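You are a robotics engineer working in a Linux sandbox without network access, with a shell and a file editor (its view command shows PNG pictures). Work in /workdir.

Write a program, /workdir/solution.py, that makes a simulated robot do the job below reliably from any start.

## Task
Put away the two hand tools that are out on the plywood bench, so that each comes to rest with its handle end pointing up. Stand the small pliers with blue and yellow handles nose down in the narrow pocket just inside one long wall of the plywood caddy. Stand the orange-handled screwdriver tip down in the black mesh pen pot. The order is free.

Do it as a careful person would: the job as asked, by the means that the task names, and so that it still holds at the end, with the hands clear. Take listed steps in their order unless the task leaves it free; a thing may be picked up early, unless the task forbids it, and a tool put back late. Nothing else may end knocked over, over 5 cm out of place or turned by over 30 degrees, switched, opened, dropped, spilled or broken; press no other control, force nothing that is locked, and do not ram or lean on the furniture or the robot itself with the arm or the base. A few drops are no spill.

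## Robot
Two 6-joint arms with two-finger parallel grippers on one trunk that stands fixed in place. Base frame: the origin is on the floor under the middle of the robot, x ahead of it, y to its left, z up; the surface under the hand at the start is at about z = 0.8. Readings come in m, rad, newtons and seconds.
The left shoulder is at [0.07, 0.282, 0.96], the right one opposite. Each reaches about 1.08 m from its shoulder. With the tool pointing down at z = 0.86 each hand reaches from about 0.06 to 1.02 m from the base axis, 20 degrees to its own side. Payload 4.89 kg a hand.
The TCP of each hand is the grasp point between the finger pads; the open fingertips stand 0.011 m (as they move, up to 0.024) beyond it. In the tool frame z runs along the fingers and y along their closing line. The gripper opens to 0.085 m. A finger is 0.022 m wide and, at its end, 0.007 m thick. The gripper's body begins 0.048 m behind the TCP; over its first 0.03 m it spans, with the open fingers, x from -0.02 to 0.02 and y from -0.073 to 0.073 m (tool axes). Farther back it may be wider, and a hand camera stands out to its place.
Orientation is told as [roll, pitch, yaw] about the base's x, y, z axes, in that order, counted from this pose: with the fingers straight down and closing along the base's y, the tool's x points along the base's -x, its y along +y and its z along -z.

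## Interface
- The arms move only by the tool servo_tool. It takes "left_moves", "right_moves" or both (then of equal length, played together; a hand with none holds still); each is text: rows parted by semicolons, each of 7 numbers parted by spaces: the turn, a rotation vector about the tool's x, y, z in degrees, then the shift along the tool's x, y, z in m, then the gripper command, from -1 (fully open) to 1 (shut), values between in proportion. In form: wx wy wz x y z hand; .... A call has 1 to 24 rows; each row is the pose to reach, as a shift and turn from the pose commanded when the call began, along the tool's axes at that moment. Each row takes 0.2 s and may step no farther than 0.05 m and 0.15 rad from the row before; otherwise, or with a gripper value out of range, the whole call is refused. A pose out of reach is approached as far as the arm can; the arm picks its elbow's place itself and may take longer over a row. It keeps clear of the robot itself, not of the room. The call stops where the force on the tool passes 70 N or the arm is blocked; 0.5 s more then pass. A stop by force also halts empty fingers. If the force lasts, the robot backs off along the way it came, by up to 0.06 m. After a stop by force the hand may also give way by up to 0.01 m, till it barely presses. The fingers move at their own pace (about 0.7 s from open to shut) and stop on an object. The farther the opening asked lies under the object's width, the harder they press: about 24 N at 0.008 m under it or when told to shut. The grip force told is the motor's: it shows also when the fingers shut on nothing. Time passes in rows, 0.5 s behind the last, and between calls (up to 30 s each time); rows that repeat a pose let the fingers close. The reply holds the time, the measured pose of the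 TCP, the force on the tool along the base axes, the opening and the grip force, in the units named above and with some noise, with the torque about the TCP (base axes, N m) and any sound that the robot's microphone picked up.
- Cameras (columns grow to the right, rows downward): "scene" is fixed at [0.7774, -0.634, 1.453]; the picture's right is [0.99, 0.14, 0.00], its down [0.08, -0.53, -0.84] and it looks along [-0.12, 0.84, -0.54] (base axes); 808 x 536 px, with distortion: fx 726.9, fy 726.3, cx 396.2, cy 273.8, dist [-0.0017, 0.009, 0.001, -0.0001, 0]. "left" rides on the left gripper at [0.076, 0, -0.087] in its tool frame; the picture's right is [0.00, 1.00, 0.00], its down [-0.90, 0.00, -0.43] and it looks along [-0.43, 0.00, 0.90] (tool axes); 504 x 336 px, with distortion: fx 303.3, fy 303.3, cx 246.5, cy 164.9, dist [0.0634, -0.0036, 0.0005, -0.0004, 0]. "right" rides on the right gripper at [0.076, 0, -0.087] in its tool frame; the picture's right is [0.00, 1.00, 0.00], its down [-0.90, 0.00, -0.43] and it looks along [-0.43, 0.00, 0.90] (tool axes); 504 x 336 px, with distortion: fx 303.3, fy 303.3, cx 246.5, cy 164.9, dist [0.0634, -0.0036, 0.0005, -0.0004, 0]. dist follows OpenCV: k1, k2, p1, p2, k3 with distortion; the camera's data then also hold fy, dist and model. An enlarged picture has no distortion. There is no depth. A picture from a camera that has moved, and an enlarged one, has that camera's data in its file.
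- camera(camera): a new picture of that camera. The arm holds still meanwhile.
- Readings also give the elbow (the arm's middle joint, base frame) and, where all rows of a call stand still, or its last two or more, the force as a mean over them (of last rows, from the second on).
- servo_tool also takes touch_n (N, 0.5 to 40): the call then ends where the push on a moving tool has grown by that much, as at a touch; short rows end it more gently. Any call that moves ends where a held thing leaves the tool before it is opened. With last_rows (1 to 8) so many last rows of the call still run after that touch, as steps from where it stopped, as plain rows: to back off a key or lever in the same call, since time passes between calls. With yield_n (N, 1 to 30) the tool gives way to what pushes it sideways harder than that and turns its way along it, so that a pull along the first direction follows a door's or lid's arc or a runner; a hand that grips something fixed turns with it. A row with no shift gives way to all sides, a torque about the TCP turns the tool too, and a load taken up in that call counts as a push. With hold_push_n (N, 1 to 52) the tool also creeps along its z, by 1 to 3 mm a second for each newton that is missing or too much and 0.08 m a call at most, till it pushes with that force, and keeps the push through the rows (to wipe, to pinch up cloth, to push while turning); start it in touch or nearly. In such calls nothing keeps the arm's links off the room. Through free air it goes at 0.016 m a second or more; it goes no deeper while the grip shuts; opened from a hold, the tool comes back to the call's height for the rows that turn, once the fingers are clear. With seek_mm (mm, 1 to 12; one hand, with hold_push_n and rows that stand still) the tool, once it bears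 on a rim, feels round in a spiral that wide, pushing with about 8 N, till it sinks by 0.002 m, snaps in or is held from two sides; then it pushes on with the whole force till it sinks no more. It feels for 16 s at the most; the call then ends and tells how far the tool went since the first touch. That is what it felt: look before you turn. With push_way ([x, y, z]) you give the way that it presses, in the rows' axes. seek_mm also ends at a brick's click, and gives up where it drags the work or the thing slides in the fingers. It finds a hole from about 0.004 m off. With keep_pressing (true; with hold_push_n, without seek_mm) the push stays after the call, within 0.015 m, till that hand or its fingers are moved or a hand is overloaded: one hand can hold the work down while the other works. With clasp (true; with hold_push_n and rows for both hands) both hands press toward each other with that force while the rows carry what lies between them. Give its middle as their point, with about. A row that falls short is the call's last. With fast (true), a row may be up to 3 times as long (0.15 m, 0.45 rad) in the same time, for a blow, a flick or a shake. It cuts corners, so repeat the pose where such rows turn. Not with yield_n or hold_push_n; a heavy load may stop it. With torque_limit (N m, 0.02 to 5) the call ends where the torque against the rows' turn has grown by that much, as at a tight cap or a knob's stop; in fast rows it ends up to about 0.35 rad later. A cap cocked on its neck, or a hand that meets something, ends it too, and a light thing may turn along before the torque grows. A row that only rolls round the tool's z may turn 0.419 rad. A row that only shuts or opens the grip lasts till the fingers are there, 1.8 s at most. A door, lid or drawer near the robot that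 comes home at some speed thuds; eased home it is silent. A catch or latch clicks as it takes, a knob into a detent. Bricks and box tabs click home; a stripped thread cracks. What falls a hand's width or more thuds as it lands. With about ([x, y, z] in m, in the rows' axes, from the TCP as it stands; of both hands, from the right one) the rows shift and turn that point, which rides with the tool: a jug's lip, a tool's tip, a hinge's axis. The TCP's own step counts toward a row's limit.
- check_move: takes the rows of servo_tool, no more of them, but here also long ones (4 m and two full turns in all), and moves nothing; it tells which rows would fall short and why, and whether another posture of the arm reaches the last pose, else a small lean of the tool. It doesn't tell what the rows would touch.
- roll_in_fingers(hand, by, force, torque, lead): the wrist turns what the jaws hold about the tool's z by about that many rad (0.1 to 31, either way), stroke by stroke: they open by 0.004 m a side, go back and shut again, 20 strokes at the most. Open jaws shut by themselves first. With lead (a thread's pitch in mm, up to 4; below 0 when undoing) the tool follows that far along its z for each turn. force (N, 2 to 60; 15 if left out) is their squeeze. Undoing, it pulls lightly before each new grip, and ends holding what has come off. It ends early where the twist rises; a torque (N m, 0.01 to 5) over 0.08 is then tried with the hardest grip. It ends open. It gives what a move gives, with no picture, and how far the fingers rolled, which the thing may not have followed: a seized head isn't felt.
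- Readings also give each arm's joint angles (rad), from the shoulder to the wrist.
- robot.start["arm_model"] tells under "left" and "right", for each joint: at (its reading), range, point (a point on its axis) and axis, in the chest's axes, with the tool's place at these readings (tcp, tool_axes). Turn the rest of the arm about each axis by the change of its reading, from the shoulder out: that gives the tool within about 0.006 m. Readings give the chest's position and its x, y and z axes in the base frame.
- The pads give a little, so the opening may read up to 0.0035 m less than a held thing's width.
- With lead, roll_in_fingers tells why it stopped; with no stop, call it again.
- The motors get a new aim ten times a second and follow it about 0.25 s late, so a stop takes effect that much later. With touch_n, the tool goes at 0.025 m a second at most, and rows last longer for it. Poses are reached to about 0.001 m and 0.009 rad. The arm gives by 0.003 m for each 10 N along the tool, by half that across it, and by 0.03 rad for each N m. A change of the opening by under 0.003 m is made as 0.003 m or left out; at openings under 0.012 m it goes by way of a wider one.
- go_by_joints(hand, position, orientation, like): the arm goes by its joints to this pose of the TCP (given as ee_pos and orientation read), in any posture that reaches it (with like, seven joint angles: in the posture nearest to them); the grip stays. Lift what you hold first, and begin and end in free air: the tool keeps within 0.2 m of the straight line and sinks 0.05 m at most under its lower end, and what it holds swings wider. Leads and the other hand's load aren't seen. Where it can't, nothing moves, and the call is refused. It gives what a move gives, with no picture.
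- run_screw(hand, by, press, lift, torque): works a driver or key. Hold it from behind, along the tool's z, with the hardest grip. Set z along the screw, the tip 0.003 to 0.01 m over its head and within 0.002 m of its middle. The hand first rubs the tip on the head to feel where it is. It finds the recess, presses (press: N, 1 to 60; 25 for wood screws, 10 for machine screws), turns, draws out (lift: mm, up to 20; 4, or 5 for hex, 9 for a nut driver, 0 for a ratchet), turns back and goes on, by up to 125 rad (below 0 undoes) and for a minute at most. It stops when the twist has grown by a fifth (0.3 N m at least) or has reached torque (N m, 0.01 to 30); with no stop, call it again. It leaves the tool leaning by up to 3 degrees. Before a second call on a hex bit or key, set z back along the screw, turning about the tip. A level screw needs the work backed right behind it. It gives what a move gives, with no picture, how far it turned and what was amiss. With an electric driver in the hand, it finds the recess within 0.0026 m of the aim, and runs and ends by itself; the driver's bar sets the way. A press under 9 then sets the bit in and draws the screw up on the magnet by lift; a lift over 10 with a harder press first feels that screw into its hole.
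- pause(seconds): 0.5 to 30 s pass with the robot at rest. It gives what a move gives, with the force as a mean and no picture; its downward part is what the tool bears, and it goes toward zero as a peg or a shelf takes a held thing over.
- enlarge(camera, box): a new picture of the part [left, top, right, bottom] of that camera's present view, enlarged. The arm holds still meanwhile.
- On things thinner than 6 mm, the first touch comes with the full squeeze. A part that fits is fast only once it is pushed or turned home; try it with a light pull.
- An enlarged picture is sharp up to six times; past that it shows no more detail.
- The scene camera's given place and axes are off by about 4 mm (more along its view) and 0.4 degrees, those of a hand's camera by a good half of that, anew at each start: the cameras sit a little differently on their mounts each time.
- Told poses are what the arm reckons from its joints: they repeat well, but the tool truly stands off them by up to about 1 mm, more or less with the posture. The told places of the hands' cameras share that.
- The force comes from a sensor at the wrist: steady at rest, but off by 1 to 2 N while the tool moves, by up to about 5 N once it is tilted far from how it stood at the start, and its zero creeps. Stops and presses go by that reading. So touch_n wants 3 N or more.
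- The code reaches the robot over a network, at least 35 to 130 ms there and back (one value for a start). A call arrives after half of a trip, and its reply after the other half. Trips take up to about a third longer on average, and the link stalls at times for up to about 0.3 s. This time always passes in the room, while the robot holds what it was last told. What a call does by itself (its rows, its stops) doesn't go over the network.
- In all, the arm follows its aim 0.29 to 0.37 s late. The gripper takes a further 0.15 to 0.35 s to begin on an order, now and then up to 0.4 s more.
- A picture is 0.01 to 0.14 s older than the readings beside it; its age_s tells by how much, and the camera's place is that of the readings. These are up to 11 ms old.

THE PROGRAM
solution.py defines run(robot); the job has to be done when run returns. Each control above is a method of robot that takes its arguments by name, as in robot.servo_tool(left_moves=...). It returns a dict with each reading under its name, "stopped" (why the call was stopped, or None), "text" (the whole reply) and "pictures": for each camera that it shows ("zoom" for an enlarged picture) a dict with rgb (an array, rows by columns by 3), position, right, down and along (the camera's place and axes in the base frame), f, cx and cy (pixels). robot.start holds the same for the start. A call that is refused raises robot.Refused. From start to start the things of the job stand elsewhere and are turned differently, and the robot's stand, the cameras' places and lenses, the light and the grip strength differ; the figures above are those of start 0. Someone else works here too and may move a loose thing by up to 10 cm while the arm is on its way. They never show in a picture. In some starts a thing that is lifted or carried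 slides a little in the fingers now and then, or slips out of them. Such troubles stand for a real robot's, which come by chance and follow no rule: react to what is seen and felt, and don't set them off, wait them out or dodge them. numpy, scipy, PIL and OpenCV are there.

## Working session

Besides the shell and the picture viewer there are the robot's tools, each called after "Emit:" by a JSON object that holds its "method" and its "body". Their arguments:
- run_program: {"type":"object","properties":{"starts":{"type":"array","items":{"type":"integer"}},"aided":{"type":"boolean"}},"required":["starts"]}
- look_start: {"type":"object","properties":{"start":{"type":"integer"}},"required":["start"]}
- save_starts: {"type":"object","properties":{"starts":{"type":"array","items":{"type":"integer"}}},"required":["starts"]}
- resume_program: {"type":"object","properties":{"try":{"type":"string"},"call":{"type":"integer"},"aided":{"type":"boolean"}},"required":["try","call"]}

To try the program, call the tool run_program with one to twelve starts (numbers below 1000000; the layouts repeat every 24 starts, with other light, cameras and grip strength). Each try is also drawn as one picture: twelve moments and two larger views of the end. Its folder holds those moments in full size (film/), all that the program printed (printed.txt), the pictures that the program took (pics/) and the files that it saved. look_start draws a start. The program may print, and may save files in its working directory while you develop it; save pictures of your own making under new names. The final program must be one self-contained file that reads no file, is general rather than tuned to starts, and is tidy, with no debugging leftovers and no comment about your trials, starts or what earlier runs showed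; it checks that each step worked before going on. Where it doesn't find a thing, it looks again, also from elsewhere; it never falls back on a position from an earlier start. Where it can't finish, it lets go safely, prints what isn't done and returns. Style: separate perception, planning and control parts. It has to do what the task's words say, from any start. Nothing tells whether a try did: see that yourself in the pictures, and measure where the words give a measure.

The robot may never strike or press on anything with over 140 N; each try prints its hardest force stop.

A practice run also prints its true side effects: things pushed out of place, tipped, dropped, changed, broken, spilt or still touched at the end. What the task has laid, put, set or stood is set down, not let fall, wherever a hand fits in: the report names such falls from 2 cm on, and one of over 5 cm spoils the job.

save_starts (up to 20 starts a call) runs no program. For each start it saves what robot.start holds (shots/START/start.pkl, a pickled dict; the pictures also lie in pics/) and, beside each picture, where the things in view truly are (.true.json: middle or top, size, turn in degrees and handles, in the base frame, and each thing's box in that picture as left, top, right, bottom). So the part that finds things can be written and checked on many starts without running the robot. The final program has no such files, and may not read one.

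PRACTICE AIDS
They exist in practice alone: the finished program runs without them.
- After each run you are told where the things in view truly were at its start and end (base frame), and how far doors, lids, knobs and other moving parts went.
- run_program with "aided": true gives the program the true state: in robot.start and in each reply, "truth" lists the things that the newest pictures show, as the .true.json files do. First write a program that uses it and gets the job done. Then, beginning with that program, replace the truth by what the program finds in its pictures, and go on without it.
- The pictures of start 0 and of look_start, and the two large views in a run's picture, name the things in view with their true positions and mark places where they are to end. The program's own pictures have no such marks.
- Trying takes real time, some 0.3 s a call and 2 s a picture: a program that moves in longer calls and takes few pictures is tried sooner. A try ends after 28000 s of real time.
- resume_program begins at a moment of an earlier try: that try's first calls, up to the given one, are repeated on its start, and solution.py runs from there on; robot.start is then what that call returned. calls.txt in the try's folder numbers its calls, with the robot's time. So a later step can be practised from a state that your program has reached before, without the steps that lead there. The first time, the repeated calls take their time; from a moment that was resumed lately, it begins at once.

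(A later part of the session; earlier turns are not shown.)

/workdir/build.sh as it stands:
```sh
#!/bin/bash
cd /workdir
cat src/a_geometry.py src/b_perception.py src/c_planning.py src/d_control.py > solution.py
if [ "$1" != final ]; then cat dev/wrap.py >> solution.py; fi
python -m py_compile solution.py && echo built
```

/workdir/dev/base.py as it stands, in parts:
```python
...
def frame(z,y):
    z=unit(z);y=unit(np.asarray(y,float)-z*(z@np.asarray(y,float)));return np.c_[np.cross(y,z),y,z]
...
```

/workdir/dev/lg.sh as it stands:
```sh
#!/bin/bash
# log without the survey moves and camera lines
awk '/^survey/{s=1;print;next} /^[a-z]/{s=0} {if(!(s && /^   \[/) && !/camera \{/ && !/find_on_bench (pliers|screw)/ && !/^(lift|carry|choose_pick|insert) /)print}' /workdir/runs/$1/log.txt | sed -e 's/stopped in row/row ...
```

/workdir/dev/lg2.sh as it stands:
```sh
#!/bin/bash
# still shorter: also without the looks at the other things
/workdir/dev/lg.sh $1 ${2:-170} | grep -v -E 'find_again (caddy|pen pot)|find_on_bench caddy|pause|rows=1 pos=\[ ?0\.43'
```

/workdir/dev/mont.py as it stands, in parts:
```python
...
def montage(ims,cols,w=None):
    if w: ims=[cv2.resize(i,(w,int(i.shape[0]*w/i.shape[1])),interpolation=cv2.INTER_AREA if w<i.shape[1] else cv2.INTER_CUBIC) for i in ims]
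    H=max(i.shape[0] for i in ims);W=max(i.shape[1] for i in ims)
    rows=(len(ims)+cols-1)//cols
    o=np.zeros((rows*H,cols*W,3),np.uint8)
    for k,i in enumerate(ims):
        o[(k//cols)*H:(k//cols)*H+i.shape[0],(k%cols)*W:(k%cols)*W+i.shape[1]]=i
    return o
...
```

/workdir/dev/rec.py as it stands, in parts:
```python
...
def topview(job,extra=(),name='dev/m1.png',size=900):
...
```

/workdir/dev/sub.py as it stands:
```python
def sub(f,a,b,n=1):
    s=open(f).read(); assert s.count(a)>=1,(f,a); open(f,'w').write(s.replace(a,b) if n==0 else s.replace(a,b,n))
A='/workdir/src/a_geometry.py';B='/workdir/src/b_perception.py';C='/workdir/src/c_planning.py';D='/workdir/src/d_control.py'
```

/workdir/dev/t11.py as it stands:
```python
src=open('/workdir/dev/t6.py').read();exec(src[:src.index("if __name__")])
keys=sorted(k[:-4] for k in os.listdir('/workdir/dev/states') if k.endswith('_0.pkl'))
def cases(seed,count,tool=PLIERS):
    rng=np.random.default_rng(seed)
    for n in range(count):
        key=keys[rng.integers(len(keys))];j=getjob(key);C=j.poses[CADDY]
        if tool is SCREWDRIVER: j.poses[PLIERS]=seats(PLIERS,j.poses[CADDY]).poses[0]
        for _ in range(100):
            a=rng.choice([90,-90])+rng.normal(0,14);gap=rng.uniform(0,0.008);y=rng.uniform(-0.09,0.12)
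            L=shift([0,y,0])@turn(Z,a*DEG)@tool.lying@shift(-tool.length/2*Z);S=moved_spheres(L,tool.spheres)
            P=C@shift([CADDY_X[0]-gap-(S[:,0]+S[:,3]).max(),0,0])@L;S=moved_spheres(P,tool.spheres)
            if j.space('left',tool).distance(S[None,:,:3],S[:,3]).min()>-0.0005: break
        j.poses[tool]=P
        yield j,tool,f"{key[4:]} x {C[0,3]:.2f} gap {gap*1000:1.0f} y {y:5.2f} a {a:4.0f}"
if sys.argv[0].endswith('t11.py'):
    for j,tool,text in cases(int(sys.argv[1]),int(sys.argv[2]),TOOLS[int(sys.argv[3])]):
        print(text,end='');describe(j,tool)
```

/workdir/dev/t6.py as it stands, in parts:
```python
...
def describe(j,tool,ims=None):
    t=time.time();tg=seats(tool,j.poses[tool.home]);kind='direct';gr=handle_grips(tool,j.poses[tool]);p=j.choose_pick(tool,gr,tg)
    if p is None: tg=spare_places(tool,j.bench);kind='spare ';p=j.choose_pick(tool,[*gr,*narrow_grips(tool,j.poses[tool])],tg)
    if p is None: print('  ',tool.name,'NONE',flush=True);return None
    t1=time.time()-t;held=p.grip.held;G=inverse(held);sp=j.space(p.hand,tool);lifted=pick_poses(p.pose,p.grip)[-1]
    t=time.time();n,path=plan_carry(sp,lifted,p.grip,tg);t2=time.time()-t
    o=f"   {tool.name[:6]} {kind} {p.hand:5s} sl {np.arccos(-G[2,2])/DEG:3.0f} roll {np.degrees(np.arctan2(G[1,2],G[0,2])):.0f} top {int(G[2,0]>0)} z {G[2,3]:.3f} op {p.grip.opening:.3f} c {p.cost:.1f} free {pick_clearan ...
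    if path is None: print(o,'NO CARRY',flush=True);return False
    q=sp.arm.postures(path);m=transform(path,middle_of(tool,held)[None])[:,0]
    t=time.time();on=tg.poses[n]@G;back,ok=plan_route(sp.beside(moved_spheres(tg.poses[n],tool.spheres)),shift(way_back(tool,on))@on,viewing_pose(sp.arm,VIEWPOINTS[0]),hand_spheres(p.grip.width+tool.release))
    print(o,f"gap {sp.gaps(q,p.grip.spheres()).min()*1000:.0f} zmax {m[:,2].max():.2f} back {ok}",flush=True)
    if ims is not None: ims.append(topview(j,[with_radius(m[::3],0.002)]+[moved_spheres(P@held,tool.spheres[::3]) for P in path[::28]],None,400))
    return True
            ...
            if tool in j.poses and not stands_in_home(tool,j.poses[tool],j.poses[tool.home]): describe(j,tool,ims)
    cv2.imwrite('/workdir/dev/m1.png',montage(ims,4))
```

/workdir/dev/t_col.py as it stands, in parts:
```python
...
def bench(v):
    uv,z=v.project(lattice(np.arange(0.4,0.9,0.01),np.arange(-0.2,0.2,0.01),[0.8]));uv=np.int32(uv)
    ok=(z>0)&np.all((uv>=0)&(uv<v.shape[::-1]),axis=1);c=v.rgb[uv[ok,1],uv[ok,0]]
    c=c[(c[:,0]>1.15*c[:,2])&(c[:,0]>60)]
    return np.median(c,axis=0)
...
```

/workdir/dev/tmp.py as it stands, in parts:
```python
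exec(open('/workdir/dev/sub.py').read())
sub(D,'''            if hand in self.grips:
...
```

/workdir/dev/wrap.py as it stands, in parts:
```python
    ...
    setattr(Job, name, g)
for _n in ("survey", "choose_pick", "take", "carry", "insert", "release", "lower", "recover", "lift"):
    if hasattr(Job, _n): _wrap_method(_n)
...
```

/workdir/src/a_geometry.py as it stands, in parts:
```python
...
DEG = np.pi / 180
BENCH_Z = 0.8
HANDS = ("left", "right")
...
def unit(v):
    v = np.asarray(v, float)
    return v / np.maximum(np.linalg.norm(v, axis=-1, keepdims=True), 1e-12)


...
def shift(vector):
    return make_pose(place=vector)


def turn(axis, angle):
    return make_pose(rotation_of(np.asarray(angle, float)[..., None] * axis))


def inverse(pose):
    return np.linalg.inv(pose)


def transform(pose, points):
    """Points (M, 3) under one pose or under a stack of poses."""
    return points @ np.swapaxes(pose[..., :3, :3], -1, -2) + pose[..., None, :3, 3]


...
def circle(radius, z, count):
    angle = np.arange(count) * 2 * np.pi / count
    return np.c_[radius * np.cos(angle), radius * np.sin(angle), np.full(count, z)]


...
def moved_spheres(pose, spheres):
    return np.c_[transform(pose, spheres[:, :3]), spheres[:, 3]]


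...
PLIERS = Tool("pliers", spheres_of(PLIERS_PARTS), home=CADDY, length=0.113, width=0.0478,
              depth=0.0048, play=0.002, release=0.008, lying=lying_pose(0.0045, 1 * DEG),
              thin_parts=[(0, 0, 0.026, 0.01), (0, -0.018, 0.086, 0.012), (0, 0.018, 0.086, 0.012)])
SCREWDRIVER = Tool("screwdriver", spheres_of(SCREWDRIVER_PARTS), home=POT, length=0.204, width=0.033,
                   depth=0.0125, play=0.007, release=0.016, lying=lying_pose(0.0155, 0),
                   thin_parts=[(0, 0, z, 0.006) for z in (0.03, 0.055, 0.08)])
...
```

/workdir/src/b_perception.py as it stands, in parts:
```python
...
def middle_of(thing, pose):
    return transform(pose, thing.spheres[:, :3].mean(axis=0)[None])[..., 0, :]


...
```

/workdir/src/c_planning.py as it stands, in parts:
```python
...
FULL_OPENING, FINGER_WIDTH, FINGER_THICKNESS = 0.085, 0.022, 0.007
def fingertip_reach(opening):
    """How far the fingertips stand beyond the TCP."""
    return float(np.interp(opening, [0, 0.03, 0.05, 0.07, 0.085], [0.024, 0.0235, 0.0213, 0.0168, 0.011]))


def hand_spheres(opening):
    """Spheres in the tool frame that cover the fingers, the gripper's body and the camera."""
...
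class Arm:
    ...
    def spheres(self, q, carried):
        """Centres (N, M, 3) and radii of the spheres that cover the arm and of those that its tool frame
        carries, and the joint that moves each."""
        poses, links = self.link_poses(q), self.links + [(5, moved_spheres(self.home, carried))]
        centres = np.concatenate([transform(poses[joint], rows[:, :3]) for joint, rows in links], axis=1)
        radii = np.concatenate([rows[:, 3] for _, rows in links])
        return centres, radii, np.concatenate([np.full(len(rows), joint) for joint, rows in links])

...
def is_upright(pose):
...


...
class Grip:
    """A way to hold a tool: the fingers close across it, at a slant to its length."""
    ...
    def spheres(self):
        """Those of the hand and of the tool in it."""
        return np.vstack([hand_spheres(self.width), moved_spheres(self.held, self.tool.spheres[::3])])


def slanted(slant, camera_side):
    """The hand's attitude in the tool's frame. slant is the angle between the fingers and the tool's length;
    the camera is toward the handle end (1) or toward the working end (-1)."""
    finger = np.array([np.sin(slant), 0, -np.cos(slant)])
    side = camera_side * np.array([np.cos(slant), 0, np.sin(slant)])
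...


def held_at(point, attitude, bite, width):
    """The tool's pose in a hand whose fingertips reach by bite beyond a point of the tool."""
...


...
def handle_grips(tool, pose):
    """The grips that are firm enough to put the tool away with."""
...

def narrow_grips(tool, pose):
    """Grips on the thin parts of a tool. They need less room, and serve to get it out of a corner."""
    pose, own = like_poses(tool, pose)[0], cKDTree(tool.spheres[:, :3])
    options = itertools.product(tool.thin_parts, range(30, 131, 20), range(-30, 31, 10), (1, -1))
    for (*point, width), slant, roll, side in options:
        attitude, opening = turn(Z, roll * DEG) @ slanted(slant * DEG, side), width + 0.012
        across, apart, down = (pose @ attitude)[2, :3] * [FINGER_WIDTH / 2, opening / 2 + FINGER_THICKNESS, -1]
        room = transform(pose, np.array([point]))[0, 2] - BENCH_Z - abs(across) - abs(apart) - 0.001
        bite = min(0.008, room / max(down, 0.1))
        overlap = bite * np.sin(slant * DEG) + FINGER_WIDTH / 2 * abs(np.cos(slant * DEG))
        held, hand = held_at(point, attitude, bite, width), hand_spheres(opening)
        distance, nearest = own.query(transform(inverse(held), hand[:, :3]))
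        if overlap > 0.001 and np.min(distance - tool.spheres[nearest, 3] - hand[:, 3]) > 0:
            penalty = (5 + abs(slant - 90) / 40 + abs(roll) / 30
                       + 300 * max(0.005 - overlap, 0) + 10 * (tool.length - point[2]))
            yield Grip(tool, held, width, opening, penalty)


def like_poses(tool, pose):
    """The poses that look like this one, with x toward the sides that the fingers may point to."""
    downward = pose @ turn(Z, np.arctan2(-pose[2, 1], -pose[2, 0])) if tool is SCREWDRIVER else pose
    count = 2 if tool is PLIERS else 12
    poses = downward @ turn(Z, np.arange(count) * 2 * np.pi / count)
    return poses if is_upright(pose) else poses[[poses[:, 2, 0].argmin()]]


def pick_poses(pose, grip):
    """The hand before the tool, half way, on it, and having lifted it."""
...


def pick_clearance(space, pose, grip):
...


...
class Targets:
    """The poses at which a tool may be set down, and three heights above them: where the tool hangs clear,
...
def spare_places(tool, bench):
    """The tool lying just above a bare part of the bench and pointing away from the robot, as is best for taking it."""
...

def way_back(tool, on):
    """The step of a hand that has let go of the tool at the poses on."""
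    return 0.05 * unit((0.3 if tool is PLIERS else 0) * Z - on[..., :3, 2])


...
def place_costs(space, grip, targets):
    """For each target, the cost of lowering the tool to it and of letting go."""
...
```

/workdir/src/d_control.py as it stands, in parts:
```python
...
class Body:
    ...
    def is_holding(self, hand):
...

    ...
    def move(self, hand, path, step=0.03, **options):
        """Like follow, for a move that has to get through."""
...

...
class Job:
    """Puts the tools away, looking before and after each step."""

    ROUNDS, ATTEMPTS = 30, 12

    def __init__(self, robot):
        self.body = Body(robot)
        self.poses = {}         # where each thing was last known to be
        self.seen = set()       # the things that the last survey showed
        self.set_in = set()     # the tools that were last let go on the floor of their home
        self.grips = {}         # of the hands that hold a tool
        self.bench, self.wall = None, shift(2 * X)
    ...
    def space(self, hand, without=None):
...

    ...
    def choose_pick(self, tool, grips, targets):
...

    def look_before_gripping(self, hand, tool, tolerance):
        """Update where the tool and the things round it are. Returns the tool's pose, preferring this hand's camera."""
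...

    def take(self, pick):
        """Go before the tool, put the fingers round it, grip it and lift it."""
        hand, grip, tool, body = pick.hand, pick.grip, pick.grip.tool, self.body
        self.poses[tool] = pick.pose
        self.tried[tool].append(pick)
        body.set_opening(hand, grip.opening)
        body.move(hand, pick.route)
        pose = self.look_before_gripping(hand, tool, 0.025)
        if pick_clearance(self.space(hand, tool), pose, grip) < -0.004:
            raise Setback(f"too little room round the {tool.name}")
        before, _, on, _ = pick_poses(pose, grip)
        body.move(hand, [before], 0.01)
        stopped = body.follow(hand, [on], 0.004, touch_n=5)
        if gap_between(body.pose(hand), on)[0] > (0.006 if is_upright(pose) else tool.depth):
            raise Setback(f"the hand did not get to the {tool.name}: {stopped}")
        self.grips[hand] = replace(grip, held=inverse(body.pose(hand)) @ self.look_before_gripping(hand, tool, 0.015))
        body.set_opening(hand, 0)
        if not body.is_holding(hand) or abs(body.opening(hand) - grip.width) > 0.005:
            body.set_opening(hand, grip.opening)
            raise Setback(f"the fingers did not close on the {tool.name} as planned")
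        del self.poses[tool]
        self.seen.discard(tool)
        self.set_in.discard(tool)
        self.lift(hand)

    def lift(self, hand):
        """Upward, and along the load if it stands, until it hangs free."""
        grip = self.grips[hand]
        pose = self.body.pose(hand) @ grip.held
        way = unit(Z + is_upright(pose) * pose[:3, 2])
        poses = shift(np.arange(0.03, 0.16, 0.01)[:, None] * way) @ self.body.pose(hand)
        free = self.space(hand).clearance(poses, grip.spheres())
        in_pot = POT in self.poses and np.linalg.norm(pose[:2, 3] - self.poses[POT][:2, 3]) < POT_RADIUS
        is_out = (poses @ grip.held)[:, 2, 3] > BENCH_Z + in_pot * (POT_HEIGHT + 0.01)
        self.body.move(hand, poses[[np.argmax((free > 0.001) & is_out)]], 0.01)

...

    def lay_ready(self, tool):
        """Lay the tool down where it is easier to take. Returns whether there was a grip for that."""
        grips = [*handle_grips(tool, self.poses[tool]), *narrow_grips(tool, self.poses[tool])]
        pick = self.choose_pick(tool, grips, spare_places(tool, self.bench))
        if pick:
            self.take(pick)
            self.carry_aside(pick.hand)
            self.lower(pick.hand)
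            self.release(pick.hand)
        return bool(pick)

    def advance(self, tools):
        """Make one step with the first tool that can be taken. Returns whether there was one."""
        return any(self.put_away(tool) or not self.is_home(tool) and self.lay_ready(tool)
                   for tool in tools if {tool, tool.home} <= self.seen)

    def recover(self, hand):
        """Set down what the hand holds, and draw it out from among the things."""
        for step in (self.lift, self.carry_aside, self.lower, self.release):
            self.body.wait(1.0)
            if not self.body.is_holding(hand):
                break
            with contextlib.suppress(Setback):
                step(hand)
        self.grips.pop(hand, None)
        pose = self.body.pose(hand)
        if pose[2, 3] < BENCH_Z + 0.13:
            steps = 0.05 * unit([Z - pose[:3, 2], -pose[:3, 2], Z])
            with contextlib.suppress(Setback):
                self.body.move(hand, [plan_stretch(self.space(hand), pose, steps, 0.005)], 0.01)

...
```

```bash
cd /workdir && cp /tmp/c_old.py src/c_planning.py && rm -rf src_v4 && cp -r src src_v4 && cat > /tmp/e.py <<'E'
exec(open('/workdir/dev/sub.py').read())
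s=open(C).read()
a=s.index('def narrow_grips');b=s.index('def like_poses')
s=s[:a]+'''def awkward_attitudes(tool, slants, rolls):
    """Ways to come at the thin parts of a tool: (point, width, slant, the hand's attitude, penalty)."""
    for (*point, width), slant, roll, side in itertools.product(tool.thin_parts, slants, rolls, (1, -1)):
        penalty = 5 + abs(slant - 90) / 40 + abs(roll) / 30 + 10 * (tool.length - point[2])
        yield point, width, slant * DEG, turn(Z, roll * DEG) @ slanted(slant * DEG, side), penalty


def drop_of_corners(attitude, opening):
    """How far the fingertips' lowest corner is under their middle, for an attitude in the base frame."""
    return np.abs(attitude[2, :2]) @ [FINGER_WIDTH / 2, opening / 2 + FINGER_THICKNESS]


def narrow_grips(tool, pose):
    """Grips on the thin parts of a tool. They need less room, and serve to get it out of a corner."""
    pose = like_poses(tool, pose)[0]
    for point, width, slant, attitude, penalty in awkward_attitudes(tool, range(30, 131, 20), range(-30, 31, 15)):
        hand, opening = pose @ shift(point) @ attitude, width + 0.012
        room = hand[2, 3] - BENCH_Z - drop_of_corners(hand, opening) - 0.001
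        bite = min(0.008, room / max(-hand[2, 2], 0.1))
        overlap = bite * np.sin(slant) + FINGER_WIDTH / 2 * abs(np.cos(slant))
        grip = Grip(tool, held_at(point, attitude, bite, width), width, opening, penalty + 300 * max(0.005 - overlap, 0))
        if overlap > 0.001 and grip.own_gap() > 0:
            yield grip


def hook_grips(tool, pose, way):
    """The shut fingers just above the bench and behind a thin part of a lying tool, to draw it along a way."""
    pose = like_poses(tool, pose)[0]
    for point, _, _, attitude, penalty in awkward_attitudes(tool, (60, 90, 120), range(-45, 46, 15)):
        tips = pose @ shift(point) @ attitude
        tips[2, 3] = BENCH_Z + drop_of_corners(tips, 0) + 0.002
        hands = shift(-np.outer(np.arange(0.008, 0.026, 0.002), way)) @ tips @ shift(-fingertip_reach(0) * Z)
        grips = (Grip(tool, inverse(hand) @ pose, 0, 0, penalty) for hand in hands)
        yield from itertools.islice((grip for grip in grips if grip.own_gap() > 0.002), 1)


'''+s[b:]
open(C,'w').write(s)
sub(C,'''        return np.vstack([hand_spheres(self.width), moved_spheres(self.held, self.tool.spheres[::3])])
''','''        return np.vstack([hand_spheres(self.width), moved_spheres(self.held, self.tool.spheres[::3])])

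    def own_gap(self):
        """Free distance between the tool and the hand as that arrives."""
        hand, tool = hand_spheres(self.opening), moved_spheres(self.held, self.tool.spheres)
        return np.min(np.linalg.norm(hand[:, None, :3] - tool[:, :3], axis=-1) - hand[:, 3:] - tool[:, 3])
''')
sub(C,'''def way_back(tool, on):''','''def ways_out(tool, pose, bench):
    """The steps that would slide a lying tool onto a bare part of the bench, each with its target, best first."""
    steps = circle(0.08, 0, 12)
    poses = shift(steps) @ like_poses(tool, pose)[0]
    room = bench.room(transform(poses, tool.spheres[::5, :3])).min(axis=1)
    remoteness = np.linalg.norm(middle_of(tool, poses)[:, :2] - [0.65, 0], axis=1)
    return [(steps[i], Targets(poses[[i]], np.zeros(1), (0.01, 0, 0))) for i in np.argsort(remoteness - room)
            if room[i] > 0 and not is_upright(pose)]


def way_back(tool, on):''')
sub(D,'''    def take(self, pick):
        """Go before the tool, put the fingers round it, grip it and lift it."""
''','''    def reach_for(self, pick):
        """Go before the tool, line up with it and bring the fingers to it."""
''')
sub(D,'''        self.grips[hand] = replace(grip, held=inverse(body.pose(hand)) @ self.look_before_gripping(hand, tool, 0.015))
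''','''
    def take(self, pick):
        """Put the fingers round the tool, grip it and lift it."""
        hand, grip, tool, body = pick.hand, pick.grip, pick.grip.tool, self.body
        self.reach_for(pick)
        self.grips[hand] = replace(grip, held=inverse(body.pose(hand)) @ self.look_before_gripping(hand, tool, 0.015))
''')
sub(D,'''    def lift(self, hand):''','''    def drag(self, pick, step):
        """Put the shut fingers behind the tool and draw it along the bench."""
        hand, grip, body = pick.hand, pick.grip, self.body
        self.reach_for(pick)
        body.move(hand, [shift(step + 0.001 * Z) @ body.pose(hand)], 0.005, touch_n=8)
        self.poses[grip.tool] = body.pose(hand) @ grip.held
        body.move(hand, pick_poses(self.poses[grip.tool], grip)[:1], 0.01)

    def lift(self, hand):''')
sub(D,'''    def lay_ready(self, tool):
        """Lay the tool down where it is easier to take. Returns whether there was a grip for that."""
        grips = [*handle_grips(tool, self.poses[tool]), *narrow_grips(tool, self.poses[tool])]
        pick = self.choose_pick(tool, grips, spare_places(tool, self.bench))
        if pick:
''','''    def draw_out(self, tool):
        """Slide the tool to where it is easier to take. Returns whether there was a way to do that."""
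        for step, target in ways_out(tool, self.poses[tool], self.bench):
            pick = self.choose_pick(tool, hook_grips(tool, self.poses[tool], unit(step)), target)
            if pick:
                self.drag(pick, step)
                return True
        return False

    def make_ready(self, tool):
        """Lay the tool down where it is easier to take; without a good grip for that, draw it out.
        Returns whether either could be tried."""
        grips = [*handle_grips(tool, self.poses[tool]), *narrow_grips(tool, self.poses[tool])]
        pick = self.choose_pick(tool, grips, spare_places(tool, self.bench))
        if (not pick or pick.cost > self.DOUBTFUL_COST) and self.draw_out(tool):
            return True
        if pick:
''')
sub(D,'self.lay_ready(tool)','self.make_ready(tool)')
sub(D,'ROUNDS, ATTEMPTS = 30, 12','ROUNDS, ATTEMPTS, DOUBTFUL_COST = 30, 12, 10')
sub(D,'''            if not self.body.is_holding(hand):
                break
''','''            if hand not in self.grips or not self.body.is_holding(hand):
                break
''')
sub('/workdir/dev/t6.py','''    if p is None: print('  ',tool.name,'NONE',flush=True);return None
''','''    if kind!='direct' and (p is None or p.cost>Job.DOUBTFUL_COST):
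        for step,tg2 in ways_out(tool,j.poses[tool],j.bench):
            d=j.choose_pick(tool,hook_grips(tool,j.poses[tool],unit(step)),tg2)
            if d:
                G=inverse(d.grip.held);print(f"   {tool.name[:6]} DRAG {d.hand} {step[:2].round(2)} sl {np.arccos(-G[2,2])/DEG:3.0f} roll {np.degrees(np.arctan2(G[1,2],G[0,2])):.0f} tip {transform(G,np.array([[0,0,0.024]]))[0].round(3)} c {d.cost:.1f} free {pick_clearance(j.space(d.hand,tool),d.pose,d.grip)*1000:.0f} ({time.time()-t:.0f}s)",p and round(p.cost,1),flush=True);return True
    if p is None: print('  ',tool.name,'NONE',flush=True);return None
''')
sub('/workdir/dev/wrap.py','"take", "carry"','"take", "drag", "carry"')
E
python /tmp/e.py && ./build.sh && (timeout 550 python dev/t11.py 1 24 0 > /tmp/a1.txt 2>&1 & timeout 550 python dev/t11.py 2 14 1 > /tmp/a2.txt 2>&1; wait); cut -c1-160 /tmp/a1.txt /tmp/a2.txt
```

```text
built
start47_0 x 0.97 gap 1 y  0.11 a  -78   pliers DRAG left [-0.08  0.  ] sl  90 roll 30 tip [-0.002  0.024  0.031] c 8.6 free 7 (2s) None
start37_0 x 0.91 gap 7 y -0.00 a   96   pliers NONE
start51_0 x 0.92 gap 6 y  0.02 a  -86   pliers DRAG left [-0.08  0.  ] sl  90 roll 30 tip [-0.002  0.024  0.028] c 8.7 free 3 (2s) None
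start55_0 x 0.97 gap 2 y  0.01 a   88   pliers NONE
start103_0 x 0.97 gap 2 y -0.03 a   86   pliers DRAG right [-0.07  0.04] sl  90 roll -30 tip [-0.002 -0.022  0.016] c 8.9 free 2 (2s) None
start26_0 x 0.91 gap 4 y  0.12 a  -94   pliers NONE
start53_0 x 1.02 gap 4 y -0.03 a -116   pliers NONE
start53_0 x 1.02 gap 1 y  0.04 a   93   pliers NONE
start44_0 x 1.02 gap 4 y  0.07 a   89   pliers NONE
start56_0 x 0.92 gap 5 y  0.08 a   98   pliers DRAG left [-0.08  0.  ] sl  60 roll -15 tip [-0.004 -0.002  0.083] c 8.6 free 4 (2s) None
start34_0 x 0.97 gap 2 y -0.07 a  -80   pliers DRAG right [-0.08  0.  ] sl  90 roll 30 tip [-0.002  0.024  0.03 ] c 8.4 free 6 (2s) 14.5
start36_0 x 0.92 gap 7 y  0.01 a  103   pliers spare  left  sl  70 roll -0 top 1 z 0.094 op 0.024 c 8.3 free 2 (1s) gap 7 zmax 0.85 back True
start56_0 x 0.92 gap 5 y  0.06 a  -89   pliers NONE
start38_0 x 0.97 gap 2 y  0.04 a   93   pliers NONE
start56_0 x 0.92 gap 1 y  0.01 a -113   pliers DRAG left [-0.07  0.04] sl 120 roll 30 tip [-0.005  0.004  0.089] c 9.1 free 7 (2s) None
start55_0 x 0.97 gap 5 y -0.08 a   79   pliers DRAG right [-0.07  0.04] sl  60 roll -30 tip [-0.005 -0.005  0.078] c 10.1 free 7 (2s) None
start57_0 x 0.91 gap 7 y  0.10 a   85   pliers NONE
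start52_0 x 0.91 gap 6 y -0.05 a  101   pliers NONE
start51_0 x 0.92 gap 7 y -0.06 a  -78   pliers spare  left  sl 110 roll 0 top 0 z 0.078 op 0.024 c 8.6 free 3 (1s) gap 8 zmax 0.87 back True
start55_0 x 0.97 gap 6 y -0.05 a   96   pliers DRAG left [-0.07  0.04] sl  60 roll -15 tip [-0.004 -0.001  0.072] c 8.8 free 2 (2s) None
start42_0 x 1.02 gap 2 y -0.00 a  -91   pliers NONE
start42_0 x 1.02 gap 3 y  0.06 a  -92   pliers NONE
start32_0 x 0.92 gap 7 y  0.04 a  -99   pliers DRAG left [-0.07  0.04] sl 120 roll 30 tip [-0.005  0.004  0.095] c 10.0 free 9 (3s) None
start51_0 x 0.92 gap 4 y -0.05 a  107   pliers spare  left  sl  70 roll -0 top 1 z 0.094 op 0.024 c 8.0 free 3 (1s) gap 5 zmax 0.85 back True
start56_0 x 0.92 gap 5 y  0.03 a  -86   screwd spare  left  sl  90 roll 30 top 1 z 0.055 op 0.018 c 8.0 free 13 (3s) gap 5 zmax 0.86 back True
start38_0 x 0.97 gap 5 y -0.00 a   85   screwd spare  right sl  90 roll -30 top 1 z 0.055 op 0.018 c 7.9 free 14 (3s) gap 6 zmax 0.95 back True
start37_0 x 0.91 gap 5 y -0.01 a  -82   screwd spare  left  sl  90 roll 30 top 0 z 0.080 op 0.018 c 7.5 free 18 (4s) gap 6 zmax 0.92 back True
start26_0 x 0.91 gap 4 y  0.10 a  102   screwd spare  left  sl  70 roll -30 top 1 z 0.087 op 0.018 c 9.2 free 7 (3s) gap 5 zmax 0.86 back True
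start57_0 x 0.91 gap 7 y  0.01 a -104   screwd spare  right sl  70 roll 30 top 0 z 0.087 op 0.018 c 8.3 free 14 (4s) gap 8 zmax 0.86 back True
start49_0 x 1.02 gap 1 y -0.05 a -114   screwd direct right sl  65 roll -0 top 1 z 0.161 op 0.058 c 1.4 free 15 (2s) gap 2 zmax 1.05 back True
start44_0 x 1.02 gap 5 y  0.09 a   88   screwd spare  left  sl  70 roll -30 top 1 z 0.087 op 0.018 c 9.4 free 7 (2s) gap 5 zmax 0.94 back True
start42_0 x 1.02 gap 5 y  0.08 a   93   screwdriver NONE
start44_0 x 1.02 gap 2 y -0.05 a   86   screwd spare  right sl 110 roll -30 top 1 z 0.023 op 0.018 c 8.6 free 15 (2s) gap 1 zmax 0.98 back True
start54_0 x 0.92 gap 0 y  0.08 a   87   screwdriver NONE
start36_0 x 0.92 gap 7 y  0.07 a   91   screwd spare  right sl  90 roll -30 top 1 z 0.080 op 0.018 c 9.1 free 5 (3s) gap 8 zmax 0.94 back True
start30_0 x 0.92 gap 4 y  0.11 a  -83   screwd spare  left  sl  90 roll 30 top 0 z 0.055 op 0.018 c 7.8 free 18 (3s) gap 4 zmax 0.95 back True
start49_0 x 1.02 gap 4 y -0.08 a  115   screwd direct left  sl  65 roll -0 top 1 z 0.161 op 0.058 c 1.4 free 19 (1s) gap 26 zmax 1.05 back True
start54_0 x 0.92 gap 6 y -0.09 a   80   screwd spare  right sl  90 roll -0 top 1 z 0.030 op 0.018 c 6.9 free 28 (6s) gap 6 zmax 0.96 back True
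```

```bash
cd /workdir && cat > /tmp/e.py <<'E'
exec(open('/workdir/dev/sub.py').read())
sub(C,'def awkward_attitudes(tool, slants, rolls):','def awkward_attitudes(tool, slants, rolls, spins):')
sub(C,'''slant, roll, side in itertools.product(tool.thin_parts, slants, rolls, (1, -1)):''','''slant, roll, spin in itertools.product(tool.thin_parts, slants, rolls, spins):''')
sub(C,'''turn(Z, roll * DEG) @ slanted(slant * DEG, side), penalty''','''turn(Z, roll * DEG) @ slanted(slant * DEG, 1) @ turn(Z, spin * DEG), penalty''')
sub(C,'''    for point, width, slant, attitude, penalty in awkward_attitudes(tool, range(30, 131, 20), range(-30, 31, 15)):
''','''    options = awkward_attitudes(tool, range(30, 131, 20), range(-30, 31, 15), (0, 180))
    for point, width, slant, attitude, penalty in options:
''')
sub(C,'''    for point, _, _, attitude, penalty in awkward_attitudes(tool, (60, 90, 120), range(-45, 46, 15)):
''','''    options = awkward_attitudes(tool, (70, 90, 110), range(-45, 46, 15), range(0, 360, 90))
    for point, _, _, attitude, penalty in options:
''')
E
python /tmp/e.py && ./build.sh && (timeout 550 python dev/t11.py 1 24 0 > /tmp/a1.txt 2>&1 & timeout 550 python dev/t11.py 2 14 1 > /tmp/a2.txt 2>&1; wait); cut -c1-160 /tmp/a1.txt; grep -v -E 'spare|direct' /tmp/a2.txt
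```

```text
built
start47_0 x 0.97 gap 1 y  0.11 a  -78   pliers DRAG left [-0.08  0.  ] sl  90 roll 30 tip [-0.003  0.004  0.09 ] c 6.5 free 14 (3s) None
start37_0 x 0.91 gap 7 y -0.00 a   96   pliers DRAG left [-0.07 -0.04] sl  90 roll -30 tip [-0.002 -0.004  0.096] c 8.4 free 20 (7s) None
start51_0 x 0.92 gap 6 y  0.02 a  -86   pliers DRAG left [-0.08  0.  ] sl  90 roll 30 tip [-0.003  0.004  0.088] c 6.4 free 18 (4s) None
start55_0 x 0.97 gap 2 y  0.01 a   88   pliers DRAG right [-0.08  0.  ] sl  90 roll -30 tip [-0.003 -0.004  0.087] c 6.5 free 14 (3s) None
start103_0 x 0.97 gap 2 y -0.03 a   86   pliers DRAG right [-0.07  0.04] sl  70 roll -30 tip [-0.005 -0.004  0.076] c 7.6 free 14 (3s) None
start26_0 x 0.91 gap 4 y  0.12 a  -94   pliers NONE
start53_0 x 1.02 gap 4 y -0.03 a -116   pliers NONE
start53_0 x 1.02 gap 1 y  0.04 a   93   pliers NONE
start44_0 x 1.02 gap 4 y  0.07 a   89   pliers DRAG left [-0.07  0.04] sl  70 roll -30 tip [-0.005 -0.003  0.075] c 7.0 free 16 (3s) None
start56_0 x 0.92 gap 5 y  0.08 a   98   pliers DRAG left [-0.08  0.  ] sl  90 roll -30 tip [-0.003 -0.004  0.083] c 6.4 free 17 (4s) None
start34_0 x 0.97 gap 2 y -0.07 a  -80   pliers DRAG left [-0.08  0.  ] sl 110 roll 30 tip [-0.005  0.004  0.09 ] c 7.0 free 15 (3s) 14.5
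start36_0 x 0.92 gap 7 y  0.01 a  103   pliers spare  left  sl  70 roll -0 top 1 z 0.094 op 0.024 c 8.3 free 2 (1s) gap 7 zmax 0.85 back True
start56_0 x 0.92 gap 5 y  0.06 a  -89   pliers DRAG left [-0.08  0.  ] sl  90 roll 30 tip [-0.003  0.004  0.086] c 6.4 free 17 (4s) None
start38_0 x 0.97 gap 2 y  0.04 a   93   pliers DRAG left [-0.08  0.  ] sl  90 roll -30 tip [-0.003 -0.004  0.085] c 6.6 free 14 (4s) None
start56_0 x 0.92 gap 1 y  0.01 a -113   pliers DRAG left [-0.07  0.04] sl 110 roll 30 tip [-0.005  0.004  0.089] c 7.5 free 17 (4s) None
start55_0 x 0.97 gap 5 y -0.08 a   79   pliers DRAG right [-0.07  0.04] sl  90 roll -30 tip [-0.003 -0.005  0.078] c 6.4 free 19 (3s) None
start57_0 x 0.91 gap 7 y  0.10 a   85   pliers NONE
start52_0 x 0.91 gap 6 y -0.05 a  101   pliers NONE
start51_0 x 0.92 gap 7 y -0.06 a  -78   pliers spare  left  sl 110 roll -0 top 0 z 0.078 op 0.024 c 8.6 free 3 (1s) gap 8 zmax 0.87 back True
start55_0 x 0.97 gap 6 y -0.05 a   96   pliers DRAG left [-0.07  0.04] sl  70 roll -15 tip [-0.002 -0.001  0.072] c 8.2 free 4 (3s) None
start42_0 x 1.02 gap 2 y -0.00 a  -91   pliers DRAG left [-0.08  0.  ] sl  90 roll 30 tip [-0.003  0.004  0.086] c 6.6 free 14 (3s) None
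start42_0 x 1.02 gap 3 y  0.06 a  -92   pliers DRAG left [-0.08  0.  ] sl  90 roll 30 tip [-0.003  0.004  0.085] c 6.4 free 15 (3s) None
start32_0 x 0.92 gap 7 y  0.04 a  -99   pliers DRAG left [-0.08  0.  ] sl  90 roll 30 tip [-0.003  0.004  0.082] c 6.4 free 19 (3s) None
start51_0 x 0.92 gap 4 y -0.05 a  107   pliers spare  left  sl  70 roll -0 top 1 z 0.094 op 0.024 c 8.0 free 3 (1s) gap 5 zmax 0.85 back True
start42_0 x 1.02 gap 5 y  0.08 a   93   screwdriver NONE
start54_0 x 0.92 gap 0 y  0.08 a   87   screwdriver NONE
```

```bash
cd /workdir && cat > /tmp/q.py <<'E'
src=open('/workdir/dev/t11.py').read();exec(src[:src.index("if sys.argv[0]")])
ims=[]
for (seed,cnt,T,sel) in ((1,24,PLIERS,(5,6,7,16,17)),(2,14,SCREWDRIVER,(7,9))):
  for n,(j,tool,text) in enumerate(cases(seed,cnt,T)):
    if n not in sel: continue
    W=ways_out(tool,j.poses[tool],j.bench);print(text,len(W))
    pose=like_poses(tool,j.poses[tool])[0]
    for step,tg in W[:4]:
        G=list(hook_grips(tool,j.poses[tool],unit(step)));o=[]
        for h in HANDS:
            sp=j.space(h,tool);f=np.array([pick_clearance(sp,pose,g) for g in G]);ok=[g for g,x in zip(G,f) if x>0.001]
            o.append((round(f.max()*1000),len(ok),sum(np.isfinite(place_costs(sp,g,tg)[0]) for g in ok)) if np.isfinite(f.max()) else None)
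        print('   ',step.round(2),len(G),o,flush=True)
    im=topview(j,name=None,size=700)[60:400,180:520].copy();cv2.putText(im,text,(4,14),0,0.4,(0,0,255),1);ims.append(im)
cv2.imwrite('/workdir/dev/m1.png',montage(ims,4))
E
python /tmp/q.py
```

```text
start26_0 x 0.91 gap 4 y  0.12 a  -94 5
    [-0.07 -0.04  0.  ] 162 [(1, 0, 0), (1, 0, 0)]
    [-0.08  0.    0.  ] 196 [(16, 8, np.int64(0)), (16, 8, np.int64(0))]
    [-0.04 -0.07  0.  ] 52 [None, None]
    [-0.07  0.04  0.  ] 148 [(16, 1, np.int64(0)), (-1, 0, 0)]
start53_0 x 1.02 gap 4 y -0.03 a -116 2
    [-0.07  0.04  0.  ] 194 [(9, 2, np.int64(0)), (-5, 0, 0)]
    [-0.04  0.07  0.  ] 122 [None, (-17, 0, 0)]
start53_0 x 1.02 gap 1 y  0.04 a   93 4
    [-0.08  0.    0.  ] 196 [(13, 5, np.int64(0)), (13, 6, np.int64(0))]
    [-0.07  0.04  0.  ] 162 [(-3, 0, 0), (-1, 0, 0)]
    [-0.07 -0.04  0.  ] 146 [(-10, 0, 0), (13, 2, np.int64(0))]
    [-0.04  0.07  0.  ] 52 [None, None]
start57_0 x 0.91 gap 7 y  0.10 a   85 5
    [-0.07 -0.04  0.  ] 114 [(4, 2, np.int64(0)), (4, 2, np.int64(0))]
    [-0.08  0.    0.  ] 192 [(18, 25, np.int64(0)), (18, 25, np.int64(0))]
    [-0.04 -0.07  0.  ] 30 [None, None]
    [-0.07  0.04  0.  ] 174 [(19, 22, np.int64(0)), (10, 20, np.int64(0))]
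start52_0 x 0.91 gap 6 y -0.05 a  101 5
    [-0.07  0.04  0.  ] 130 [(-4, 0, 0), (-5, 0, 0)]
    [-0.08  0.    0.  ] 190 [(15, 8, np.int64(0)), (15, 6, np.int64(0))]
    [-0.07 -0.04  0.  ] 172 [(17, 6, np.int64(0)), (16, 6, np.int64(0))]
    [-0.04  0.07  0.  ] 36 [None, None]
start42_0 x 1.02 gap 5 y  0.08 a   93 5
    [-0.08  0.    0.  ] 194 [(-5, 0, 0), None]
    [-0.07 -0.04  0.  ] 156 [(-11, 0, 0), None]
    [-0.07  0.04  0.  ] 156 [(-11, 0, 0), None]
    [-0.04 -0.07  0.  ] 40 [None, None]
start54_0 x 0.92 gap 0 y  0.08 a   87 0
```

View /workdir/dev/m1.png

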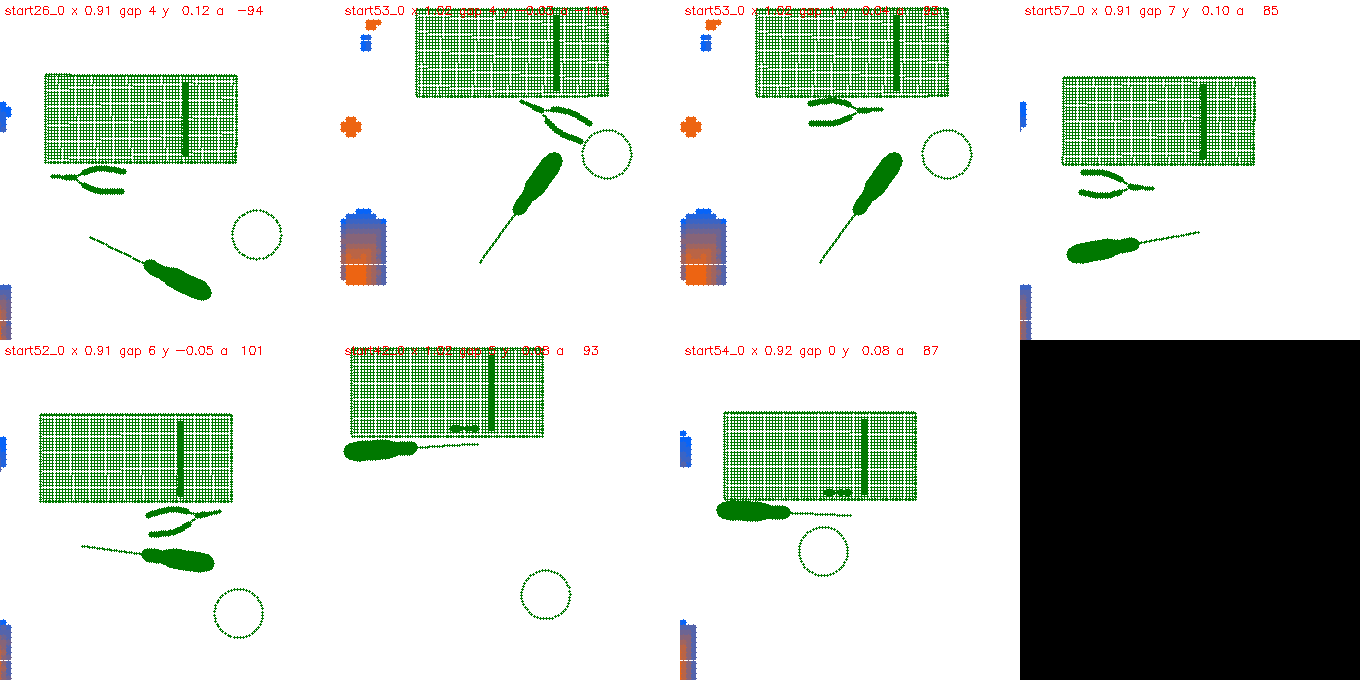

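Emit:
{"method": "resume_program", "body": {"try": "022_start103", "call": 56, "aided": true}}

```text
start 103: the program ran to its end; ended at 528 s after 214 calls; force stops 0; side effects: none; picture: runs/024_start103/film.png
truly, at the start (base frame, m): small pliers middle [0.645, -0.101, 0.856], turned -138.0 degrees; front pocket of the caddy top [0.967, -0.032, 0.804], turned -90.0 degrees; cross screwdriver middle [0.648, -0.038, 0.815], turned 3.0 degrees; pen pot middle [0.81, -0.201, 0.849], turned -109.0 degrees; laptop lid middle [0.604, -0.387, 0.813], turned to -0.0 degrees (shut 0.0, open 125.0); laptop middle [0.604, -0.387, 0.805], turned -90.0 degrees; pliers handle middle [0.662, -0.086, 0.872], turned to 0.0 degrees (shut 0.0, open 28.0); sponge middle [0.71, 0.23, 0.816]
truly, at the end (base frame, m): small pliers middle [0.968, -0.038, 0.861], turned -91.0 degrees; front pocket of the caddy top [0.968, -0.032, 0.804], turned -90.0 degrees; cross screwdriver middle [0.828, -0.232, 0.905], turned 121.0 degrees; pen pot middle [0.813, -0.206, 0.849], turned -109.0 degrees; laptop lid middle [0.604, -0.387, 0.813], turned to -0.0 degrees (shut 0.0, open 125.0); laptop middle [0.604, -0.387, 0.805], turned -90.0 degrees
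truly, parts that move: laptop lid turns from 0 (shut) to 125 (open) degrees: -0 at the start, -0 to -0 on the way, -0 at the end; pliers handle turns from 0 (shut) to 28 (open) degrees: 0 at the start, 0 to 0.2 on the way, 0 at the end
the left hand's move ended early: stopped in row 5 (left hand): the held thing left the tool; the commanded pose is now the measured one
the pliers is not where it was seen before
the left hand's move ended early: stopped in row 11 (left hand): the held thing left the tool; the commanded pose is now the measured one
Done: the pliers in the caddy.
Done: the screwdriver in the pen pot.
```

```bash
cd /workdir && dev/lg2.sh 024_start103 | head -50; python dev/check.py 024
```

```text
survey []
 find_tool screwdriver: sup=0.86 ext=2.58 [ 0.7499 -0.0323 0.8155] z[-0.998 -0.057 0. ] y[ 0.057 -0.998 0. ] (1.2s)
 find_tool pliers: sup=0.66 ext=2.03 [ 0.9291 -0.1066 0.8045] z[-0.044 0.999 0.017] y[-0.999 -0.044 -0. ] (2.4s)
 find_on_bench pen pot: sup=0.71 ext=2.37 [ 0.8084 -0.2013 0.8 ] z[-0. 0. 1.] y[-0.075 0.997 -0. ]
 no pick
 no pick
 no pick (1.9s)
 pick right cost=6.41 pen=6.27 open=0.000 w=0.000 grip=[-0.0224 0.008 0.0851] z[ 0.866 -0.5 -0. ] y[0. 0. 1.] (2.3s)
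drag [] pliers
 [11] t=136.4 right rows=24 pos=[ 0.8881 -0.1042 0.9621] open=0.0 F=[-0.3, 0.5, 0.7] 
 [12] t=138.3 right rows=6 pos=[ 0.9031 -0.0232 0.8813] open=0.0 F=[-0.3, 0.8, 0.3] 
 find_again screwdriver: sup=0.91 ext=1.03 [ 0.7495 -0.0275 0.8155] z[-0.997 -0.071 0. ] y[ 0.071 -0.997 0. ]
 find_again pliers: sup=0.91 ext=0.47 [ 0.9309 -0.1076 0.8045] z[-0.055 0.998 0.017] y[-0.998 -0.055 -0. ]
 [16] t=140.4 right rows=3 pos=[ 0.9041 -0.0255 0.8813] open=0.0 F=[-0.1, 0.8, 0.1] 
 [17] t=144.3 right rows=16 pos=[ 0.918 -0.0233 0.8289] open=0.0 F=[0.2, 1.3, 0.3] 
 [18] t=148.9 right rows=19 pos=[ 0.8387 -0.0227 0.8292] open=0.0 F=[-0.6, 1.2, 0.5] 
 [19] t=151.2 right rows=8 pos=[ 0.8238 -0.0243 0.8823] open=0.0 F=[0.0, 1.2, -0.1] 
survey []
 find_tool screwdriver: sup=0.87 ext=2.59 [ 0.75 -0.0325 0.8155] z[-0.998 -0.056 0. ] y[ 0.056 -0.998 0. ] (1.6s)
 find_tool pliers: sup=0.78 ext=1.87 [ 0.9105 -0.0893 0.8045] z[-0.681 0.732 0.017] y[-0.732 -0.681 0. ] (1.3s)
 find_on_bench pen pot: sup=0.72 ext=2.32 [ 0.8085 -0.2005 0.8 ] z[-0. 0. 1.] y[-0.228 0.974 -0. ]
 pick left cost=2.82 pen=0.25 open=0.073 w=0.048 grip=[-0.0194 -0. 0.0895] z[ 0.891 -0. -0.454] y[ 0. -1. 0.]
take [] pliers
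 [33] t=185.8 left rows=24 pos=[0.8404 0.0283 0.9228] open=0.0733 F=[-1.0, -0.4, -0.5] 
 [34] t=187.4 left rows=4 pos=[ 0.8418 -0.0154 0.8793] open=0.0733 F=[-1.1, -0.7, -0.1] 
 find_again screwdriver: sup=0.87 ext=0.86 [ 0.751 -0.0373 0.8155] z[-1. -0.023 0. ] y[ 0.023 -1. 0. ]
 find_again pliers: sup=0.97 ext=0.37 [ 0.9099 -0.0874 0.8045] z[-0.659 0.752 0.017] y[-0.752 -0.659 0. ]
 [38] t=189.5 left rows=3 pos=[ 0.843 -0.0107 0.8789] open=0.0733 F=[-1.5, -0.5, -0.3] 
 [39] t=193.4 left rows=16 pos=[ 0.8501 -0.0204 0.8254] open=0.0733 F=[-1.4, -0.5, -0.2] 
 find_again screwdriver: sup=0.91 ext=0.86 [ 0.7506 -0.0361 0.8155] z[-0.999 -0.037 0. ] y[ 0.037 -0.999 0. ]
 find_again pliers: sup=0.85 ext=0.31 [ 0.9094 -0.0869 0.8045] z[-0.659 0.752 0.017] y[-0.752 -0.659 0. ]
 [43] t=196.3 left rows=1 pos=[ 0.8501 -0.0203 0.8256] open=0.0479 F=[-1.2, -0.2, -0.3] 
 [44] t=198.2 left rows=6 pos=[ 0.8505 -0.0201 0.8552] open=0.0479 F=[-1.3, -0.1, -1.0] 
 find_in_hand pliers: sup=0.82 ext=0.28 [ 0.9129 -0.0889 0.8324] z[-0.654 0.756 0.007] y[-0.757 -0.654 -0.007]
 route clear=True gap=0.013 q0=[ 0.3 0.96 1.06 2.41 1.34 -0.51] q1=[ 0.41 1.11 0.88 3.07 1.9 -2.86]
 [46] t=200.2 left rows=24 pos=[ 0.8791 -0.0227 0.8866] open=0.0 F=[-1.0, -1.5, -0.6] stop=row 5: the held thing left the tool
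 SETBACK in carry: the left hand's move ended early: row 5: the held thing left the tool
 SETBACK in insert: the left hand's move ended early: row 5: the held thing left the tool
recover ['left']
 [48] t=204.2 left rows=8 pos=[ 0.8677 -0.0161 0.9356] open=0.0 F=[-1.0, -1.4, -0.9] 
recover ['right']
survey []
 find_tool screwdriver: sup=0.84 ext=2.59 [ 0.75 -0.0315 0.8155] z[-0.998 -0.061 0. ] y[ 0.061 -0.998 0. ] (1.3s)
 find_tool pliers: sup=0.79 ext=1.97 [ 0.9089 -0.104 0.8045] z[-0.445 0.895 0.017] y[-0.896 -0.445 0. ] (1.2s)
 find_on_bench pen pot: sup=0.71 ext=2.33 [ 0.8083 -0.2015 0.8 ] z[-0. 0. 1.] y[-0.051 0.999 -0. ]
 pick left cost=2.76 pen=0.25 open=0.073 w=0.048 grip=[-0.0194 -0. 0.0895] z[ 0.891 -0. -0.454] y[ 0. -1. 0.]
take [] pliers
 [63] t=240.4 left rows=24 pos=[0.8313 0.0018 0.9616] open=0.073 F=[-1.9, 0.5, -0.1] 
 [64] t=242.2 left rows=5 pos=[ 0.864 -0.0138 0.8794] open=0.073 F=[-1.9, 0.3, -0.2] 
 find_again screwdriver: sup=0.87 ext=0.96 [ 0.7502 -0.0325 0.8155] z[-0.998 -0.062 0. ] y[ 0.062 -0.998 0. ]
24_start103 OK  sd tip 1 lean 17 | pl [ 0 -6 57] tilt 5 | pot 6 | leant [] slips 2 ['the pliers is not wher'] 
```

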